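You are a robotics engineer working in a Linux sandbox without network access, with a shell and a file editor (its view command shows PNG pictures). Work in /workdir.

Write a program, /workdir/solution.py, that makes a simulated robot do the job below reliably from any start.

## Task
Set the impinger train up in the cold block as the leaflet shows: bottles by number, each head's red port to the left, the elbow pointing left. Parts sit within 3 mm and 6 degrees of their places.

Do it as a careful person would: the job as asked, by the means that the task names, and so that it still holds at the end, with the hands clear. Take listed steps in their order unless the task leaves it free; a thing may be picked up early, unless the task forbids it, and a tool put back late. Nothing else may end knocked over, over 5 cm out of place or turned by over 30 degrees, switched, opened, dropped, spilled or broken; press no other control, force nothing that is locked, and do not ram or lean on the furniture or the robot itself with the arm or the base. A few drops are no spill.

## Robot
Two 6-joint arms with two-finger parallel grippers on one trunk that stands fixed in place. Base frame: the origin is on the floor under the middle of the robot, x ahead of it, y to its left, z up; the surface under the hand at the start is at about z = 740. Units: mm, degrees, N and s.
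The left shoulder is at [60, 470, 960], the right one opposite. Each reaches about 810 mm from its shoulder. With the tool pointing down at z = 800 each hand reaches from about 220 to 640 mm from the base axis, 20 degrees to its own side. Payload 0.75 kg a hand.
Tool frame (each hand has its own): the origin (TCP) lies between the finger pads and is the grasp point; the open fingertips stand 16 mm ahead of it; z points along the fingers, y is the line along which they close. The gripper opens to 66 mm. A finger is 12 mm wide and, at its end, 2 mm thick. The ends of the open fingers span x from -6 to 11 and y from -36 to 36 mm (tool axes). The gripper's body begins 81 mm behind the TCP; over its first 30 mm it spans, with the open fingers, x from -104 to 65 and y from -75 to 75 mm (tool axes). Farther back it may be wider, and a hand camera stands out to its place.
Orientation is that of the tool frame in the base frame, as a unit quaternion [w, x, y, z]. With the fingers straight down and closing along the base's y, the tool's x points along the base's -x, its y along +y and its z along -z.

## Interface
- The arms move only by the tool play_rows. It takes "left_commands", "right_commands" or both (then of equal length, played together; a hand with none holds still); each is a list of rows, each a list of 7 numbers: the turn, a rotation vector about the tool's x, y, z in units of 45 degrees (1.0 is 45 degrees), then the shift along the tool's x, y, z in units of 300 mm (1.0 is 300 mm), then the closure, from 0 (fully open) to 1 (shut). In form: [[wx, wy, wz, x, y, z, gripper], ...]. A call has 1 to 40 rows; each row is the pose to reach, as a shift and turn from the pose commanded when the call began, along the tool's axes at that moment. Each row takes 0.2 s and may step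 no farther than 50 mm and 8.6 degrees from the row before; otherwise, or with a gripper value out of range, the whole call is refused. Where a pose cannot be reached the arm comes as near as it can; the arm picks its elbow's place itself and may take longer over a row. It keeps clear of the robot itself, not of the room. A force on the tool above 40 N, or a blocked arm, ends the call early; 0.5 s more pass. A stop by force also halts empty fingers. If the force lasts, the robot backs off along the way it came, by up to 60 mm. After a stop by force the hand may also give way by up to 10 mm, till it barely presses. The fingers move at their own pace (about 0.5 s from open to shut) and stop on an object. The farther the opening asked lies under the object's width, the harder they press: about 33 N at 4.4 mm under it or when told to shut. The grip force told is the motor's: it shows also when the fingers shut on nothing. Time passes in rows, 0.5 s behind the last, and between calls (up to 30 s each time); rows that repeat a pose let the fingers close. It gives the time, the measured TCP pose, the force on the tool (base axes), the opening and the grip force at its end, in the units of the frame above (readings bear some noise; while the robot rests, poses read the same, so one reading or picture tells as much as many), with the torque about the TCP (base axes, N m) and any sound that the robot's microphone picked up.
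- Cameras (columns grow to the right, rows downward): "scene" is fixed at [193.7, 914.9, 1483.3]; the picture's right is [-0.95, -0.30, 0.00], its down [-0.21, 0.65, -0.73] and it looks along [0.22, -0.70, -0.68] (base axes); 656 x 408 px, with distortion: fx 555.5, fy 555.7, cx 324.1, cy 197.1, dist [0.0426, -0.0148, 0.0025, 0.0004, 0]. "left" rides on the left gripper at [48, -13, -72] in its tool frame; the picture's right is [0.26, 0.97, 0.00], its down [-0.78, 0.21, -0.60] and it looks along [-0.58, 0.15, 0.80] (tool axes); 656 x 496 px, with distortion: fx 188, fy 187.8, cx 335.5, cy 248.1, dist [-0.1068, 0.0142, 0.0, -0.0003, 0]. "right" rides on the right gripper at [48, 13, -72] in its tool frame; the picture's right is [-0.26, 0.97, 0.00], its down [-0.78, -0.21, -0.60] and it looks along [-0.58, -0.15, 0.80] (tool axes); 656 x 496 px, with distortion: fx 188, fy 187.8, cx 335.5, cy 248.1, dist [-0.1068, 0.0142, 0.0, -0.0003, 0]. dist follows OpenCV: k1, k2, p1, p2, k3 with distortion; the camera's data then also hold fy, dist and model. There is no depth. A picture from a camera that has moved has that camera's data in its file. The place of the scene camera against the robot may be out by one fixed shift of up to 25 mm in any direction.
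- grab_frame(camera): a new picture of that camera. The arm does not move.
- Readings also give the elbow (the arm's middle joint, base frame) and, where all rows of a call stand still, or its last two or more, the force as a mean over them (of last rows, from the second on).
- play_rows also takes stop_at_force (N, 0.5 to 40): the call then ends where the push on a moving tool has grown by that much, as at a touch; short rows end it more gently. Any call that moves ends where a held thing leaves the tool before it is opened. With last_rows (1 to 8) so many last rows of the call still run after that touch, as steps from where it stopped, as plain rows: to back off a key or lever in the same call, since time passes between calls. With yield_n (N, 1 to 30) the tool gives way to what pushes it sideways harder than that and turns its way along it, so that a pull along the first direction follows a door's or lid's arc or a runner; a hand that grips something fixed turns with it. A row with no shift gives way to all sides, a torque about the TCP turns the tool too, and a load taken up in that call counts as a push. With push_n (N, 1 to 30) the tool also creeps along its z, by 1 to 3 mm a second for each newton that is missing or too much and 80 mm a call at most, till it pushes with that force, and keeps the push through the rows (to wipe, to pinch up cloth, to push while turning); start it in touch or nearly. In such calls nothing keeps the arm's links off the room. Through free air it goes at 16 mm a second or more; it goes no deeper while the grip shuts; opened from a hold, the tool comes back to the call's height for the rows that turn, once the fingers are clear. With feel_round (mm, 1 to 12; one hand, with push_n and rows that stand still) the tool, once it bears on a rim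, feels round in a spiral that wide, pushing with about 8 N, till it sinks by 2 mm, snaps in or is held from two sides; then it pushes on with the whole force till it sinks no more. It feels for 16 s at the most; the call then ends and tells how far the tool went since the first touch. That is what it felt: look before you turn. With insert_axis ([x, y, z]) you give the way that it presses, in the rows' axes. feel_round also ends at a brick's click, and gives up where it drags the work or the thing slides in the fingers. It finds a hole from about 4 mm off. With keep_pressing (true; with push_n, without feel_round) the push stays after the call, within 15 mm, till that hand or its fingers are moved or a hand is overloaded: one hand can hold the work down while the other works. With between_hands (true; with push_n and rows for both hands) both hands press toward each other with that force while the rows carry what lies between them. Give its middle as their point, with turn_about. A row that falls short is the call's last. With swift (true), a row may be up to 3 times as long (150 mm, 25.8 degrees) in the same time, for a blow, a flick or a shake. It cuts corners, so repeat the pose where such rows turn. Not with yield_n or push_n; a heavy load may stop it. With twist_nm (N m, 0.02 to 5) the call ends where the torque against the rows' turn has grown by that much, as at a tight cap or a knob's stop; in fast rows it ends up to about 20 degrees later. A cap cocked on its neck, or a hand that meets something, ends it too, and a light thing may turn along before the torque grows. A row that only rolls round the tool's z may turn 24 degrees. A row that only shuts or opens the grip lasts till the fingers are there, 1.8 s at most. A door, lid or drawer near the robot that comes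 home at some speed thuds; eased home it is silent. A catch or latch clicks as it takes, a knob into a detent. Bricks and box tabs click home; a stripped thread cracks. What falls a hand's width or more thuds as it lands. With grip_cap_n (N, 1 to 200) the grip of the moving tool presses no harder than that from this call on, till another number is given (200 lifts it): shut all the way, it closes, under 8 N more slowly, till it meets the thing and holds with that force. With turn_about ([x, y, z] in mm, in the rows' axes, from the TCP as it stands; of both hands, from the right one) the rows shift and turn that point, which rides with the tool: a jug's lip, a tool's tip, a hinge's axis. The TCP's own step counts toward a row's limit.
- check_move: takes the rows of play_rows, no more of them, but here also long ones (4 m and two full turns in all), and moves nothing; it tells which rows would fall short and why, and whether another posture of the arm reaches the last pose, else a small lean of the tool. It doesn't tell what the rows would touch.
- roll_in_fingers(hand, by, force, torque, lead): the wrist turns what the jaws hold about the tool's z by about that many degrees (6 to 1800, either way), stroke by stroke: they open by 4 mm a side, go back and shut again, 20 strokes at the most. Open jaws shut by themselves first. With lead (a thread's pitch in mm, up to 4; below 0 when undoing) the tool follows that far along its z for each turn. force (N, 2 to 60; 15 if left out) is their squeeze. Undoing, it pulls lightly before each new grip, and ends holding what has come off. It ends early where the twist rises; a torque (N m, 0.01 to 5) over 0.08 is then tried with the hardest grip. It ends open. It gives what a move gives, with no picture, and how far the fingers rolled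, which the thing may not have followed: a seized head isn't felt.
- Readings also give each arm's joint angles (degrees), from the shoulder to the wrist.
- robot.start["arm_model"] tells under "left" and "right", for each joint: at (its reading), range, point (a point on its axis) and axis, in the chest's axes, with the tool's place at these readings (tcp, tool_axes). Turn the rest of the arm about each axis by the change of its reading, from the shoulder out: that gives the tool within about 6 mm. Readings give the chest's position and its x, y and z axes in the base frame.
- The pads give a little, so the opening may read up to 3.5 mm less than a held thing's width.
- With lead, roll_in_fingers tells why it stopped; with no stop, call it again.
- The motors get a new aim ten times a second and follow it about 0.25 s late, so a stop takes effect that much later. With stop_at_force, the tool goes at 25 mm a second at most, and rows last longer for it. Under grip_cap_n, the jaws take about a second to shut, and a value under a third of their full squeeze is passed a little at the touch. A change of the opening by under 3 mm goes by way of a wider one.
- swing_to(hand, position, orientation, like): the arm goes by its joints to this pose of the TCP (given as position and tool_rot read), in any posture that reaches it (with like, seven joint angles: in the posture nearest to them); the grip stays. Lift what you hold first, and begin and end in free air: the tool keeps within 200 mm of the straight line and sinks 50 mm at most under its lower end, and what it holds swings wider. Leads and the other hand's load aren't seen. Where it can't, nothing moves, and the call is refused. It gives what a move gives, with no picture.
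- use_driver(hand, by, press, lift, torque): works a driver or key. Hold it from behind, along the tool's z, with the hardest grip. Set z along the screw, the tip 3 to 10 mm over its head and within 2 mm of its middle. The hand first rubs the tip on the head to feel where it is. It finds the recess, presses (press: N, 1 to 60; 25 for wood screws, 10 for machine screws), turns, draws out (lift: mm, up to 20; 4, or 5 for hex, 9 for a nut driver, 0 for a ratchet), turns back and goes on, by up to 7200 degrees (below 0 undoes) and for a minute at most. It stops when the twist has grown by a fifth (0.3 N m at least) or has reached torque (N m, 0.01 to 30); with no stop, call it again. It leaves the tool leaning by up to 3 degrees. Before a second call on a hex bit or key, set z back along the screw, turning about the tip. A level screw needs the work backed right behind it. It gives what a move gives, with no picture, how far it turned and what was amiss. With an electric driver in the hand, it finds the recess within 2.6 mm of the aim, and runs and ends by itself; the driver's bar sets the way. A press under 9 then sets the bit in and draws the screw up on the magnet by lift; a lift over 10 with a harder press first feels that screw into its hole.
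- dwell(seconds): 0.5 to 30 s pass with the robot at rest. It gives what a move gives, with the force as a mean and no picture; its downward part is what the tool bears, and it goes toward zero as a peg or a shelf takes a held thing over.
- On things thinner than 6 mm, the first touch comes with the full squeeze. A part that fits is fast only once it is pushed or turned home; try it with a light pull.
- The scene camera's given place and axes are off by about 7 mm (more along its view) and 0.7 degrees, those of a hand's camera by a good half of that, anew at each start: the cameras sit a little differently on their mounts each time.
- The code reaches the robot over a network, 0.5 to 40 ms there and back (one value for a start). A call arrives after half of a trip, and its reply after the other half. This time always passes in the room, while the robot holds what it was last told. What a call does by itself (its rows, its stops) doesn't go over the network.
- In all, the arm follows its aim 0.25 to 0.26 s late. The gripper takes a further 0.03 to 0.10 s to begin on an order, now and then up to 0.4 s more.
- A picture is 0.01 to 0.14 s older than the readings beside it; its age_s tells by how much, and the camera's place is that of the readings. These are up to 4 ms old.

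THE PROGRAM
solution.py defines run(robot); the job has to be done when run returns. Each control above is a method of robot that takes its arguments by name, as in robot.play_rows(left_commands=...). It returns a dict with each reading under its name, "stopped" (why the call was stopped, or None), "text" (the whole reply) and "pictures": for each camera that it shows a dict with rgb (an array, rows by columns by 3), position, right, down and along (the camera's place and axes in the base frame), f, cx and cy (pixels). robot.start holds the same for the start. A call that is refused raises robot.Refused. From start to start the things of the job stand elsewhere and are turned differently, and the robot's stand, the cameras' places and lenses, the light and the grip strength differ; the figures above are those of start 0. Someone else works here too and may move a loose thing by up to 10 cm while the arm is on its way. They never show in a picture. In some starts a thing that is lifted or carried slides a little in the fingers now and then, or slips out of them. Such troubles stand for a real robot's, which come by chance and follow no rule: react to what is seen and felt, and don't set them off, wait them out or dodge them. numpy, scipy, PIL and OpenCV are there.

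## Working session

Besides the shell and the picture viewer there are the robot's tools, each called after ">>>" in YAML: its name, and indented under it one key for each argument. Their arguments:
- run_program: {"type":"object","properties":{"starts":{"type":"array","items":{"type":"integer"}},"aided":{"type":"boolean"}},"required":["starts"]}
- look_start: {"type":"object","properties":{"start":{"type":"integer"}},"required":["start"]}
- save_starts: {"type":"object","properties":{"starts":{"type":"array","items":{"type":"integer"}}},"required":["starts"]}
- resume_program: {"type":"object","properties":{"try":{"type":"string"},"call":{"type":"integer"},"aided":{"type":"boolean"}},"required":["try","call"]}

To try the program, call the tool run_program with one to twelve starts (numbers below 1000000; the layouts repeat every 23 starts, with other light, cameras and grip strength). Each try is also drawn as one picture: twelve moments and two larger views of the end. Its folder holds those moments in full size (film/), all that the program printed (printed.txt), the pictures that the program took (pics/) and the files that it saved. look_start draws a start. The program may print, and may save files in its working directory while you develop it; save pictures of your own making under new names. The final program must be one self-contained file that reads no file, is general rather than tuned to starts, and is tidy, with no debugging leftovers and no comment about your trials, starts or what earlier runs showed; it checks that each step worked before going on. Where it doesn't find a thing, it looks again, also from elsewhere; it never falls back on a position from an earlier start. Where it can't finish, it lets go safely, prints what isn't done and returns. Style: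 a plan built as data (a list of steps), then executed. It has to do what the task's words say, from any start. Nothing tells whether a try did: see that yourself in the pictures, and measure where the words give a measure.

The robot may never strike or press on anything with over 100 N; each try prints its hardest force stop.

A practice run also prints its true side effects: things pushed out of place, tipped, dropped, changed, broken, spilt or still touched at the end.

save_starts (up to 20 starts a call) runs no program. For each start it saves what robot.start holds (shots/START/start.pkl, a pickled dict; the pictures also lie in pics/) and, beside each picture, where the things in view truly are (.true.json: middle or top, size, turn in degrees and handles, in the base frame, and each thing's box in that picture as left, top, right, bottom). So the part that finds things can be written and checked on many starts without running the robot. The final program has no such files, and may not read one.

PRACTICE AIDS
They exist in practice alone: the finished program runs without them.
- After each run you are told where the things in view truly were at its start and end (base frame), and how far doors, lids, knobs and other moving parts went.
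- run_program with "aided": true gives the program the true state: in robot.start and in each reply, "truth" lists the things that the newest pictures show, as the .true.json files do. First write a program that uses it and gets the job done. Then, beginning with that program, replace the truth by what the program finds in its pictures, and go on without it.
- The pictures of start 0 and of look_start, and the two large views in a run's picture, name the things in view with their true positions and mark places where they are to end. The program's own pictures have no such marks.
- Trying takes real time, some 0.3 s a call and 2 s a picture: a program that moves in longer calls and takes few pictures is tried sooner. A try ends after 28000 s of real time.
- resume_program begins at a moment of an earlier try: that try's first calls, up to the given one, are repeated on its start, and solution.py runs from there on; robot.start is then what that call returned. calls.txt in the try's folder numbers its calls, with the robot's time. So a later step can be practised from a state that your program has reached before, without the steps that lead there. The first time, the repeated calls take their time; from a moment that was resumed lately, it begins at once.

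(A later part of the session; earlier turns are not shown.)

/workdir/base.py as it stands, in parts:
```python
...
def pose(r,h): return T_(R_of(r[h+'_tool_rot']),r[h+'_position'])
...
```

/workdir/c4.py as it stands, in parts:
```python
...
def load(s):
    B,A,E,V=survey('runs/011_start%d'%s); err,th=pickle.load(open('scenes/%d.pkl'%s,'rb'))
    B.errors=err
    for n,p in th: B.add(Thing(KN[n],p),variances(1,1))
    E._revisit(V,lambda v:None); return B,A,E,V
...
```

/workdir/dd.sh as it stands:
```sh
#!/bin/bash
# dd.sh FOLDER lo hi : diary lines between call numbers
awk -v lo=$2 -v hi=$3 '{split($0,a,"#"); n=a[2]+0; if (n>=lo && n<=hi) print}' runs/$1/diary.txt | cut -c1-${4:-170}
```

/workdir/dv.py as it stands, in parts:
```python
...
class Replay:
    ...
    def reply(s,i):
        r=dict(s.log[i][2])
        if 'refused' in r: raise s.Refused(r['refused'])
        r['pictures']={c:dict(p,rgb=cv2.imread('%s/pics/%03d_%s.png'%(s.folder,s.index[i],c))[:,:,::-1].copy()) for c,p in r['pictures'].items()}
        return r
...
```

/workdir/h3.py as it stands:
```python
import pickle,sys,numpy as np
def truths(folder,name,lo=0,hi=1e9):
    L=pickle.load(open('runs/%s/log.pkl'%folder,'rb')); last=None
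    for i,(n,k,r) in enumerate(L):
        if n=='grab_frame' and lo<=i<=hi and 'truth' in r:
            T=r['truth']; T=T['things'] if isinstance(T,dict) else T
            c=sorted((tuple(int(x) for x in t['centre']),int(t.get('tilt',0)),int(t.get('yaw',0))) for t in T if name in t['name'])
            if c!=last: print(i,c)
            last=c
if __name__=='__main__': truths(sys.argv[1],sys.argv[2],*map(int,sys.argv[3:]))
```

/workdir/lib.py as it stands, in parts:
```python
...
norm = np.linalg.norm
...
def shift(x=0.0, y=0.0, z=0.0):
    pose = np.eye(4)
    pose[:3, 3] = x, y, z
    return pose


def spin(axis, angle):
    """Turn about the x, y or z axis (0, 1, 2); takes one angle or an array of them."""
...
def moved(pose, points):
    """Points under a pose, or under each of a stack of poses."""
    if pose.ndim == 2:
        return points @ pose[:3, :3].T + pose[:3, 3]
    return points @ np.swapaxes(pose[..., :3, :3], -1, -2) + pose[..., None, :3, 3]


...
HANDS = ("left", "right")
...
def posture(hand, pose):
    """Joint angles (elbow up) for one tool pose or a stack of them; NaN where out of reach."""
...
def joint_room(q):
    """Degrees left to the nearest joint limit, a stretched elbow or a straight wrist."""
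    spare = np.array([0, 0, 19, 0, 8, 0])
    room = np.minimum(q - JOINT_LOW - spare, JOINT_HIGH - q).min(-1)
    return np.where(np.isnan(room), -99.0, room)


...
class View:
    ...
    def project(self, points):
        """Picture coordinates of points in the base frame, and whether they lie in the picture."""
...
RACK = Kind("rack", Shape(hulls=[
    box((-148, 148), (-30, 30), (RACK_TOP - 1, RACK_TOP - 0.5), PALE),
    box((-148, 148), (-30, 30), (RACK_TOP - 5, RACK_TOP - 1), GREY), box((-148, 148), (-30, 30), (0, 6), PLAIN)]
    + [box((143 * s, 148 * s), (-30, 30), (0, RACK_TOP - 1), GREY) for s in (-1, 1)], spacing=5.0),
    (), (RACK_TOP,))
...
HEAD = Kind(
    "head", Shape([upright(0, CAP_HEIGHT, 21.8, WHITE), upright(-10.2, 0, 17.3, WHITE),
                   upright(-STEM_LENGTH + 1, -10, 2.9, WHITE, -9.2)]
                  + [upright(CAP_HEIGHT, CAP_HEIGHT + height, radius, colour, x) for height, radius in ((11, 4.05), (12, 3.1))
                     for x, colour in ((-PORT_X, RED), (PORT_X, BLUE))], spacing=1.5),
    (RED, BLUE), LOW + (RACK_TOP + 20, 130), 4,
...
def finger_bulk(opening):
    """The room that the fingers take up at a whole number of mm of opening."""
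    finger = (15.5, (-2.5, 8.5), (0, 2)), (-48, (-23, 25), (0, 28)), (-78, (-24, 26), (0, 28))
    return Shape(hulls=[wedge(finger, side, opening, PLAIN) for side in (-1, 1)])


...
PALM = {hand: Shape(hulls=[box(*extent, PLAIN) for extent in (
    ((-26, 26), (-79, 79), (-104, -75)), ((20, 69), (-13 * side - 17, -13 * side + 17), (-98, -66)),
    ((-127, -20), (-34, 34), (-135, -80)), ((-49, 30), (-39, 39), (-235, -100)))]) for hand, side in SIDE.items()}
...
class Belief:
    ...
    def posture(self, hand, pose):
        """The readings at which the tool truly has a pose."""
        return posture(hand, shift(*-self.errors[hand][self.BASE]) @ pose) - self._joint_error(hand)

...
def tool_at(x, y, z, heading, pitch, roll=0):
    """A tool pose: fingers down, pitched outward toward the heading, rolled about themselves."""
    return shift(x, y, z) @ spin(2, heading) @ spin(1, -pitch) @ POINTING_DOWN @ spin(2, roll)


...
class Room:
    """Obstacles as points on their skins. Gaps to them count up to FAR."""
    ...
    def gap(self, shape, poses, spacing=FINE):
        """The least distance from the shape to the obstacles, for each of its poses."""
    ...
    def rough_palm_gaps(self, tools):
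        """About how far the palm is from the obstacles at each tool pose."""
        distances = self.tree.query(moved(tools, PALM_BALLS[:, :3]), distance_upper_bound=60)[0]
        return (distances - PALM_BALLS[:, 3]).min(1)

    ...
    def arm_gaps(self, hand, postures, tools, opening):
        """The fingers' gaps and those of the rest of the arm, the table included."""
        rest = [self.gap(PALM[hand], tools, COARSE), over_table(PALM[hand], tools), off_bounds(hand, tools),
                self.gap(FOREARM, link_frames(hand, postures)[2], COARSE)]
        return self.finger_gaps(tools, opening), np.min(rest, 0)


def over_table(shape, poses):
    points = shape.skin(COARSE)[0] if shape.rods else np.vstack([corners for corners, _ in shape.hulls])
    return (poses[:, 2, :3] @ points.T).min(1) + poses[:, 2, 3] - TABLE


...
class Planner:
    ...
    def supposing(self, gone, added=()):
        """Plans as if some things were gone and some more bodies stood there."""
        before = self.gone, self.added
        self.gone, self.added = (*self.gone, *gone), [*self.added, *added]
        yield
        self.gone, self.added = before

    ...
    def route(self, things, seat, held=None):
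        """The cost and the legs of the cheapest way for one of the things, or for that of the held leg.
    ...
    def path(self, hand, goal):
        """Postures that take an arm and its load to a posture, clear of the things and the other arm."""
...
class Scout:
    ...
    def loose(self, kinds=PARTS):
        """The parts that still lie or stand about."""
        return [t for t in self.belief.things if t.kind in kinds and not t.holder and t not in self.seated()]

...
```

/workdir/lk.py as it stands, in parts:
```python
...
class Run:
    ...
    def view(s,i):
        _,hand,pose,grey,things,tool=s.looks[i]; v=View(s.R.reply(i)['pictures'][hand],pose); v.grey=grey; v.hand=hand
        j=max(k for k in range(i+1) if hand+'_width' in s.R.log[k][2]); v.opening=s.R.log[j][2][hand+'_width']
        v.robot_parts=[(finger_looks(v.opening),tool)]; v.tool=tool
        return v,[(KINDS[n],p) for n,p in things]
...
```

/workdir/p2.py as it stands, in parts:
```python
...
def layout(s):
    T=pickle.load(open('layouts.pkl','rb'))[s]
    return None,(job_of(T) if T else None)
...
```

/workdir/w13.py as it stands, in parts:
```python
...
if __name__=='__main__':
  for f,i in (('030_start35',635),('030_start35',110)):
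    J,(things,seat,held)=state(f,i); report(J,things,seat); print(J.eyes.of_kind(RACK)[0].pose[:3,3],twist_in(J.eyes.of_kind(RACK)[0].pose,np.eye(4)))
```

View /workdir/v/a.png

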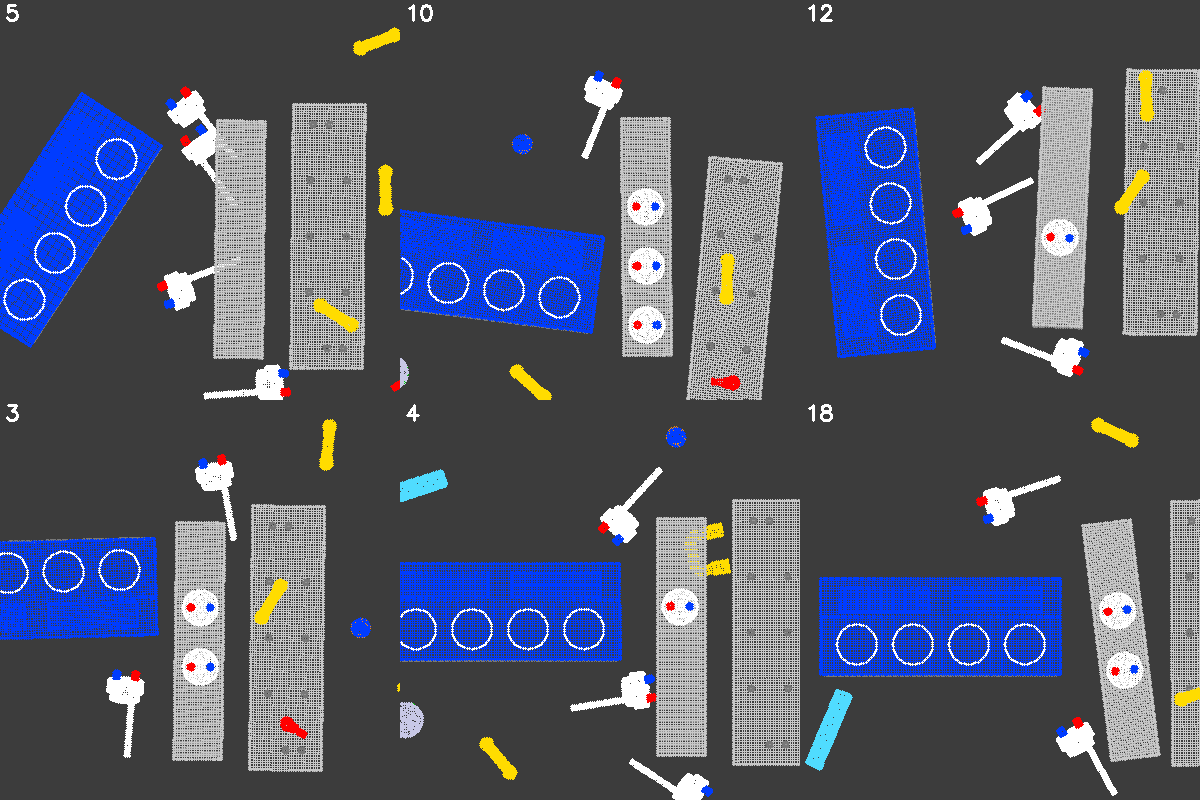

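```bash
cd /workdir && export OMP_NUM_THREADS=1 && cat > w15.py <<'EOF'
from p2 import *
from scipy.spatial.transform import Rotation as Rot
def pushed(p,way):
    cap,tip=moved(p,np.array([[0,0,2.],[0,0,-82]])); a,b=(cap-tip)[:2],(cap+way-tip)[:2]
    return shift(*(cap+way))@spin(2,np.degrees(np.arctan2(b[1],b[0])-np.arctan2(a[1],a[0])))@shift(*-cap)@p
def study(s,x):
    f,J=layout(s); P=J.planner; p=min(J.loose([HEAD]),key=lambda h:abs(h.pose[0,3]-x)); rng=np.random.default_rng(0)
    gone=[t for t in J.loose() if t is not p and not(s==5 and x<600 and t.pose[0,3]>600)]
    with P.supposing(gone):
        room=P.room([p]); itself=Room([(HEAD.shape,p.pose)]); cap=moved(p.pose,np.array([0,0,2.]))
        Rs=np.array([tool_at(0,0,0,h,pt,r) for h in range(-120,121,15) for pt in range(15,80,8) for r in range(0,360,20)])@shift(-3,0,-15.5)
        for hd in range(0,360,30):
            d=spin(2,hd)[:3,0]; res=[]
            for hand in HANDS:
                best=(-99,)
                for back,dz in ((30,0),(38,0),(30,-10)):
                    T=shift(*(cap-back*d+dz*Z))@Rs; path=lambda T:[shift(z=40)@T,T@shift(z=-30),T,shift(*(25*d))@T,shift(*(50*d))@T]
                    jr=np.min([joint_room(J.belief.posture(hand,t)) for t in path(T)],0); T,jr=T[jr>1],jr[jr>1]
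                    if not len(T): continue
                    g=np.min([np.minimum(room.rough_palm_gaps(t),over_table(PALM[hand],t)) for t in path(T)],0); k=np.argsort(-np.minimum(g,3*jr))[:12]; T,jr=T[k],jr[k]
                    own=np.minimum(itself.gap(finger_bulk(0),T),itself.gap(finger_bulk(0),shift(z=20)@T))
                    gs=np.min([np.minimum(*room.arm_gaps(hand,J.belief.posture(hand,t),t,0)) for t in path(T)],0); sc=np.minimum(np.minimum(gs,3*jr),own+6)
                    i=sc.argmax(); best=max(best,(sc[i],gs[i],jr[i],own[i],back,dz))
                if best[0]>0: res.append('%s g%.0f j%.0f o%.0f'%(hand[0],*best[1:4]))
            if res:
                home=p.pose; cs=[]
                for L in (40,80):
                    p.pose=pushed(home,L*d); cs.append('%.0f'%P.route([p],None)[0] if room.gap(HEAD.shape,p.pose[None])[0]>-3 else 'hit')
                p.pose=home; print(s,x,hd,res,cs,flush=True)
if __name__=='__main__':
    for a in sys.argv[1:]: study(*map(int,a.split(',')))
EOF
(timeout 550 python w15.py 5,631 10,651 1,642 > /tmp/a.txt & timeout 550 python w15.py 12,627 5,583 4,618 > /tmp/b.txt; wait); cat /tmp/a.txt /tmp/b.txt
```

```text
4 618 0 ['r g1 j2 o0'] ['15', 'inf']
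```

```bash
cd /workdir && export OMP_NUM_THREADS=1 && sed -i "s/if best\[0\]>0: res.append/if best[0]>-12: res.append/; s/for L in (40,80):/for L in ():/" w15.py && (timeout 550 python w15.py 5,631 10,651  > /tmp/a.txt & timeout 550 python w15.py 12,627 > /tmp/b.txt; wait); cat /tmp/a.txt /tmp/b.txt; sed -n 125,169p src/s1_geom.py
```

```text
12 627 0 ['r g-8 j2 o11'] []
12 627 300 ['r g-12 j4 o8'] []
12 627 330 ['r g-9 j6 o4'] []

def link_frames(hand, q):
    """The six joints' frames and the tool's, for one posture or a stack of them."""
    angles = np.asarray(q) * joint_signs(hand)
    frames, pose = [], shift(*SHOULDER[hand])
    for j, axis in enumerate(JOINT_AXES):
        pose = pose @ LINKS[j] @ spin(axis, angles[..., j])
        frames.append(pose)
    return frames + [pose @ shift(z=WRIST_TO_TCP - 70)]


def tool_pose(hand, q):
    return link_frames(hand, q)[-1]


def jacobian(hand, q, point):
    """Shift of a point riding with the tool, and the tool's turn, per degree of each joint."""
    frames = link_frames(hand, q)
    axes = np.array([f[:3, a] for f, a in zip(frames, JOINT_AXES)]) * joint_signs(hand)[:, None]
    levers = point - np.array([f[:3, 3] for f in frames[:6]])
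    return np.c_[np.cross(axes, levers) * RAD, axes].T


def posture(hand, pose):
    """Joint angles (elbow up) for one tool pose or a stack of them; NaN where out of reach."""
    wrist = pose[..., :3, 3] - WRIST_TO_TCP * pose[..., :3, 2] - SHOULDER[hand]
    upper, crank = np.hypot(59.55, 300), np.arctan2(59.55, 300)
    heading = np.degrees(np.arctan2(wrist[..., 1], wrist[..., 0]))
    with np.errstate(invalid="ignore"):
        bend = np.arccos(((wrist ** 2).sum(-1) - upper ** 2 - 300 ** 2) / (600 * upper))
    lean = np.arctan2(np.hypot(wrist[..., 0], wrist[..., 1]), wrist[..., 2])
    shoulder = np.degrees(lean - np.arctan2(300 * np.sin(bend), upper + 300 * np.cos(bend)) - crank)
    elbow = np.degrees(bend + crank)
    m = spin(1, -shoulder - elbow) @ spin(2, -heading) @ pose
    wrist_angles = np.degrees([np.arctan2(m[..., 1, 2], m[..., 0, 2]),
                               np.arccos(np.clip(m[..., 2, 2], -1, 1)),
                               np.arctan2(m[..., 2, 1], -m[..., 2, 0])])
    return np.stack([heading, shoulder, elbow, *wrist_angles], -1) * joint_signs(hand)


def joint_room(q):
    """Degrees left to the nearest joint limit, a stretched elbow or a straight wrist."""
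    spare = np.array([0, 0, 19, 0, 8, 0])
    room = np.minimum(q - JOINT_LOW - spare, JOINT_HIGH - q).min(-1)
    return np.where(np.isnan(room), -99.0, room)
```

```bash
cd /workdir && for f in runs/0[12]*_start{5,12,28}; do [ -f $f/diary.txt ] && { echo "$f: $(tail -2 $f/printed.txt | head -1 | cut -c1-100)"; grep "route" $f/diary.txt | grep tilt | awk '{split($0,a,"route "); if (a[2]+0>12) print "    ",$0}' | cut -c1-140| head -5; }; done; ./dd.sh 030_start10 489 540 150 | grep -v "trim 0"; python h3.py 030_start10 cold | head
```

```text
runs/020_start5: ['ice pack into slot 2', 'bottle 1 into well 1', 'bottle 2 into well 2', 'bottle 3 into well 3', 'bo
      154.9 #50 route 12.8 left h5 o20 [587. -63. 768.] tilt 88 pitch 49 skew 0 [-69.  40.  55.]
      185.8 #57 route 14.0 left h4 o20 [586. -64. 767.] tilt 89 pitch 50 skew 1 [-39.  22.  83.]
      210.1 #69 route 15.1 left h5 o20 [586. -63. 768.] tilt 84 pitch 56 skew 2 [-69.  40.  55.]
      234.4 #80 route 17.6 left h6 o44 [587. -64. 765.] tilt 82 pitch 60 skew 5 [-69.  40.  83.]
runs/026_start5:                                                                                                     
runs/027_start5: END gave up on this: ice pack into slot 2
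runs/028_start5: t 808.9 cpu 44
runs/020_start12: DONE
      540.0 #292 route 13.5 right h3 o22 > left h0 o58 [496. -31. 761.] tilt 79 pitch 19 skew 0 [ 0.  0. 97.]
      748.2 #391 route 34.7 right h5 o32 > left h0 o58 [619. -90. 760.] tilt 79 pitch 50 skew 18 [-10.  17.  55.]
      804.7 #412 route 12.4 right h5 o20 > left h0 o58 [625. -90. 756.] tilt 127 pitch 32 skew 0 [  0.   0. 111.]
      831.5 #422 route 12.4 right h5 o26 > left h0 o58 [629. -91. 754.] tilt 125 pitch 38 skew 4 [  0.   0. 111.]
     1043.2 #505 route 29.1 right h5 o19 > left h0 o58 [618. -83. 762.] tilt 78 pitch 46 skew 5 [-10.  17.  55.]
1023.9 #489 lacking []
1023.9 #489 route 34.6 left h7 o20 > right h0 o58 [646. -59. 763.] tilt 78 pitch 47 skew 3 [ 0.  0. 55.]
1048.3 #492   look head:0.83/163(1.9,0.6)
1054.2 #495   trim 2 [ 0.8 -0.2  3.2] -> [-0.4  0.2  1.2] 0.3 deg across 0.7
1054.2 #496   look head:0.72/153(1.1,0.5)
1055.8 #497 TROUBLE in line the left arm stopped: stopped in row 4 (left hand): the force on the tool passed its limit at 40 N (the readings are from 
1055.8 #497 TROUBLE in do the left arm stopped: stopped in row 4 (left hand): the force on the tool passed its limit at 40 N (the readings are from af
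1055.8 #497 swing left
1058.4 #499 ===== head onto bottle 4 cpu 191
1058.4 #499 route 37.4 left h7 o20 > right h0 o58 [647. -61. 762.] tilt 79 pitch 50 skew 3 [ 0.  0. 55.]
1066.7 #501   look head:0.82/163(0.6,0.3)
1070.8 #503   trim 1 [ 0.5 -0.7  2.9] -> [ 0.1 -0.3  1.9] 0.4 deg across 0.3
1070.8 #504   look head:0.67/122(0.7,0.2)
1080.1 #509   trim 4 [ 1.5  1.7 -2.4] -> [-0.6  0.8 -2.3] 0.8 deg across 0.4
1082.5 #510   shut 6 5.3
1084.2 #512   look *head:?1.00/4(0.0,0.0)
1084.2 #512 route 4.2 left h7 o20 > right h0 o58
1089.3 #514   look *head:?0.71/14(0.0,0.0) colk:?0.12/24(0.0,0.0)
1089.3 #514 swing right
1095.5 #517   look colk:?0.50/102(0.0,0.0) icek:NO0.33/83(0.0,0.0) head:NO0.04/148(0.0,0.0) *head:0.80/161(0.8,2.1)
1099.4 #519   trim 1 [-1.3 -1.1  1.8] -> [-0.5 -0.7  0.8] 0.7 deg across 0.9
1099.4 #520   look colk:NO0.31/58(0.0,0.0) head:NO0.06/133(0.0,0.0) *head:?0.62/181(0.0,0.0) bot4:NO0.31/138(0.0,0.0) bot3:NO0.16/106(0.0,0.0)
1103.2 #522   shut 44 42.5
1106.5 #525   look *head:?0.42/170(0.0,0.0) colk:NO0.27/67(0.0,0.0) head:NO0.06/104(0.0,0.0) head:NO0.06/126(0.0,0.0) bot4:NO0.23/168(0.0,0.0) bot3:NO
1106.5 #525 route 0.4 right h0 o58
1121.8 #528   look *head:?0.63/183(0.0,0.0) colk:NO0.15/86(0.0,0.0) icek:NO0.00/51(0.0,0.0) bot4:0.76/74(13.0,1.4)
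1123.7 #530   look *head:0.65/184(1.5,1.6) colk:NO0.04/49(0.0,0.0) icek:NO0.00/50(0.0,0.0) head:NO0.07/49(0.0,0.0) bot4:0.81/72(0.6,0.4)
1126.2 #532   look *head:?0.61/155(0.0,0.0) colk:NO0.21/99(0.0,0.0) icek:NO0.00/34(0.0,0.0) head:NO0.02/92(0.0,0.0) bot4:0.95/58(0.3,0.1)
1127.7 #534   look *head:0.67/157(0.4,0.5) colk:NO0.14/99(0.0,0.0) icek:NO0.00/31(0.0,0.0) head:NO0.02/127(0.0,0.0) bot4:0.97/57(0.5,0.1)
1127.7 #534   push_home pitch 14 q [ 53.  38.  68.   7.  61. -34.]
1133.9 #537   trim 3 [0.4 1.7 0.2] -> [-0.6 -0.2 -0.3] 0.7 deg across 0.6
1135.4 #538     sink [-0.1  0.6 -2.1  0.4 -0.4  0. ] F [-0.7, -1.1, 1.2] 
1136.3 #539     line [-1.  -0.3 -0.1 -0.  -0.   0.3] F [1.2, 2.2, 2.0] 
4 [((433, 92, 763), 0, -97)]
501 [((425, 91, 763), 0, -101)]
```

```bash
cd /workdir && export OMP_NUM_THREADS=1 && sed -n 1,23p lk.py | cut -c1-220; cat > w16.py <<'EOF'
from lk import *
R=Run('030_start10'); L=pickle.load(open('runs/030_start10/looks.pkl','rb')); c=[]
for i,hand,pose,grey,things,tool in L:
    rk=[p for n,p in things if n=='rack']
    if rk and i>430: c.append((norm(pose[:3,3]-moved(rk[0],np.array([0,0,93.])))+200*(1+pose[2,2]),i,rk[0]))
print([(round(x[0]),x[1]) for x in sorted(c,key=lambda x:x[0])[:8]])
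EOF
python w16.py
```

```text
from dv import *
KINDS={k.name:k for k in PARTS+[BLOCK,RACK,BOARD]}
class Run:
    def __init__(s,folder):
        s.R=Replay('runs/'+folder); s.looks={l[0]:l for l in pickle.load(open('runs/'+folder+'/looks.pkl','rb'))}
    def view(s,i):
        _,hand,pose,grey,things,tool=s.looks[i]; v=View(s.R.reply(i)['pictures'][hand],pose); v.grey=grey; v.hand=hand
        j=max(k for k in range(i+1) if hand+'_width' in s.R.log[k][2]); v.opening=s.R.log[j][2][hand+'_width']
        v.robot_parts=[(finger_looks(v.opening),tool)]; v.tool=tool
        return v,[(KINDS[n],p) for n,p in things]
    def near(s,i,name=None):
        v,th=s.view(i); c=[t for t in th if name is None or t[0].name.startswith(name)]
        t=min(c,key=lambda t:norm(moved(t[1],t[0].shape.middle)-v.tool[:3,3])); return v,t,[(k.shape,p) for k,p in th if p is not t[1]]
def marked(v,shape,pose,others):
    o=Outline(v,shape,pose,others); found,_,trust,hidden=o.measure(pose,1.5); met=(trust>.15)&(abs(found)<1); P=moved(pose,o.points)
    return [(P[met&~hidden],(0,255,0)),(P[~met&~hidden],(255,0,255)),(P[hidden],(0,255,255))]
def show(items,half=45,S=330,n=4,plain=True):
    ims=[]
    for folder,i,name,c in items:
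        v,(k,p),others=Run(folder).near(i,name); c=moved(p,np.array(c if c is not None else k.shape.middle,float))
        if plain: ims.append(crop(v,c,half,S))
        ims.append(crop(v,c,half,S,marked(v,k.shape,p,others)))
    sheet(ims,n)
[(194, 612), (198, 719), (209, 617), (216, 610), (217, 542), (228, 534), (230, 635), (241, 640)]
```

```bash
cd /workdir && export OMP_NUM_THREADS=1 && cat > w16.py <<'EOF'
from lk import *
def rect(folder,i,z=92,S=2.4):
    v,th=Run(folder).view(i); P=[p for k,p in th if k is RACK][0]
    x,y=np.meshgrid(np.arange(-170,170,1/S),np.arange(-50,50,1/S)); uv,ins=v.project(moved(P,np.stack([x,y,0*x+z],-1)))
    rgb=Run(folder).R.reply(i)['pictures'][v.hand]['rgb']; im=cv2.remap(rgb[...,::-1],np.float32(uv[...,0]),np.float32(uv[...,1]),cv2.INTER_CUBIC)
    f=lambda a,b:(int((a+170)*S),int((b+50)*S))
    cv2.rectangle(im,f(-148,-30),f(148,30),(0,0,255),1)
    for h in (-111,-37,37,111): cv2.circle(im,f(h,0),int(18*S),(0,200,0),1)
    return im
if __name__=='__main__':
    ims=[rect('030_start10',i) for i in (612,617,610,542)]+[rect('030_start35',i) for i in (549,556)]
    cv2.imwrite('v/a.png',np.vstack([np.hstack(ims[k:k+2]) for k in (0,2,4)]))
EOF
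python w16.py
```

```text
(no output)
```

View /workdir/v/a.png

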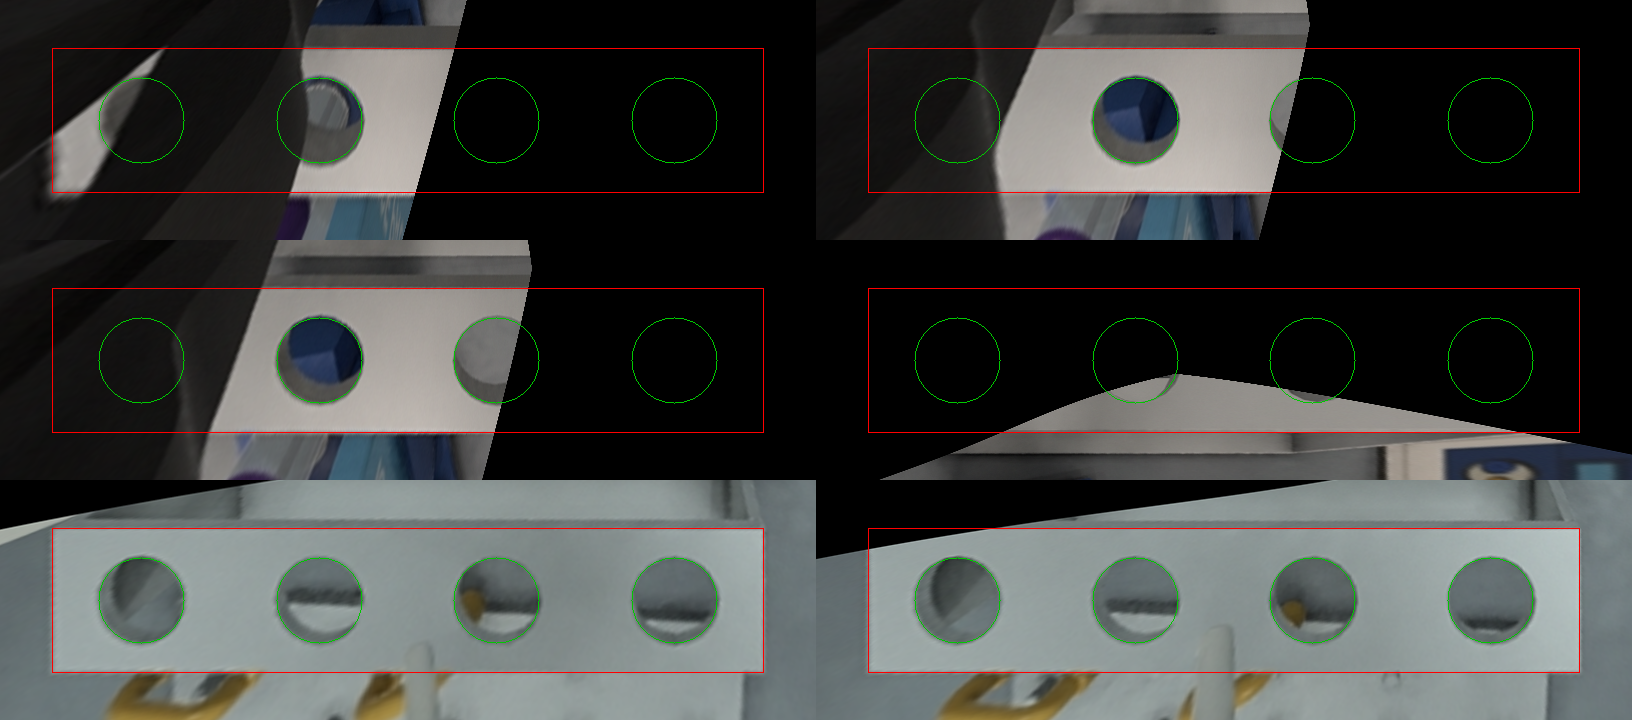

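```bash
cd /workdir && ls && wc -l src/*.py && cat build.py && cat ed.py
```

```text
a1.py
a10.py
a2.py
a3.py
a4.py
a5.py
a6.py
a7.py
a8.py
a9.py
all1.sh
all2.sh
b1.py
b2.py
b3.py
b4.py
b5.py
b6.py
ba.py
base.py
build.py
c1.py
c2.py
c3.py
c4.py
c5.py
c6.py
c7.py
cam.py
dd.sh
dims.py
dv.py
e.py
e2.py
e3.py
ed.py
f1.py
f2.py
f3.py
f4.py
g1.py
g2.py
g3.py
h1.py
h2.py
h3.py
k1.py
layouts.pkl
lib.py
lk.py
mk.py
mount.pkl
p1.py
p2.py
pics
runs
sc.py
scenes
shots
shots007.pkl
sl.py
solution.py
src
src_ctx5
src_ctx6
src_ctx7
src_ctx8
start0
t1.py
t2.py
t3.py
t4.py
t5.py
t6.py
t7.py
t8.py
tr.py
u1.py
u2.py
u3.py
u4.py
v
views007.pkl
vis0.py
w1.py
w10.py
w11.py
w12.py
w13.py
w14.py
w15.py
w16.py
w2.py
w3.py
w4.py
w5.py
w6.py
w7.py
w8.py
w9.py
y1.py
    95 src/dev_job.py
    40 src/dev_noise.py
    33 src/dev_rec.py
    13 src/dev_survey.py
    58 src/dev_x1.py
    15 src/dev_x2.py
   169 src/s1_geom.py
   183 src/s2_shapes.py
   260 src/s3_vision.py
   146 src/s4_models.py
   156 src/s5_belief.py
   217 src/s6_arms.py
   209 src/s7_search.py
   202 src/s8_eyes.py
   189 src/s90_room.py
   489 src/s91_planner.py
    49 src/s92_plan.py
   611 src/s93_job.py
  3134 total
import glob,sys
def text(extra=()):
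    return ''.join(open(f).read() for f in sorted(glob.glob('/workdir/src/s[0-9]*.py'))+list(extra))
if __name__=='__main__':
    open('/workdir/lib.py','w').write(text())
    if len(sys.argv)>1:
        open('/workdir/solution.py','w').write(text([a for a in sys.argv[1:] if a!='final']))
def sub(f,a,b):
    f='/workdir/'+f
    s=open(f).read(); assert s.count(a)==1,(f,a,s.count(a)); open(f,'w').write(s.replace(a,b))
def between(f,a,b,new):
    """replace from the start of a up to (not including) b; b None = to the end"""
    f='/workdir/'+f
    s=open(f).read(); assert s.count(a)==1,(f,a,s.count(a)); i=s.index(a); j=len(s) if b is None else s.index(b,i+1)
    open(f,'w').write(s[:i]+new+s[j:])
```

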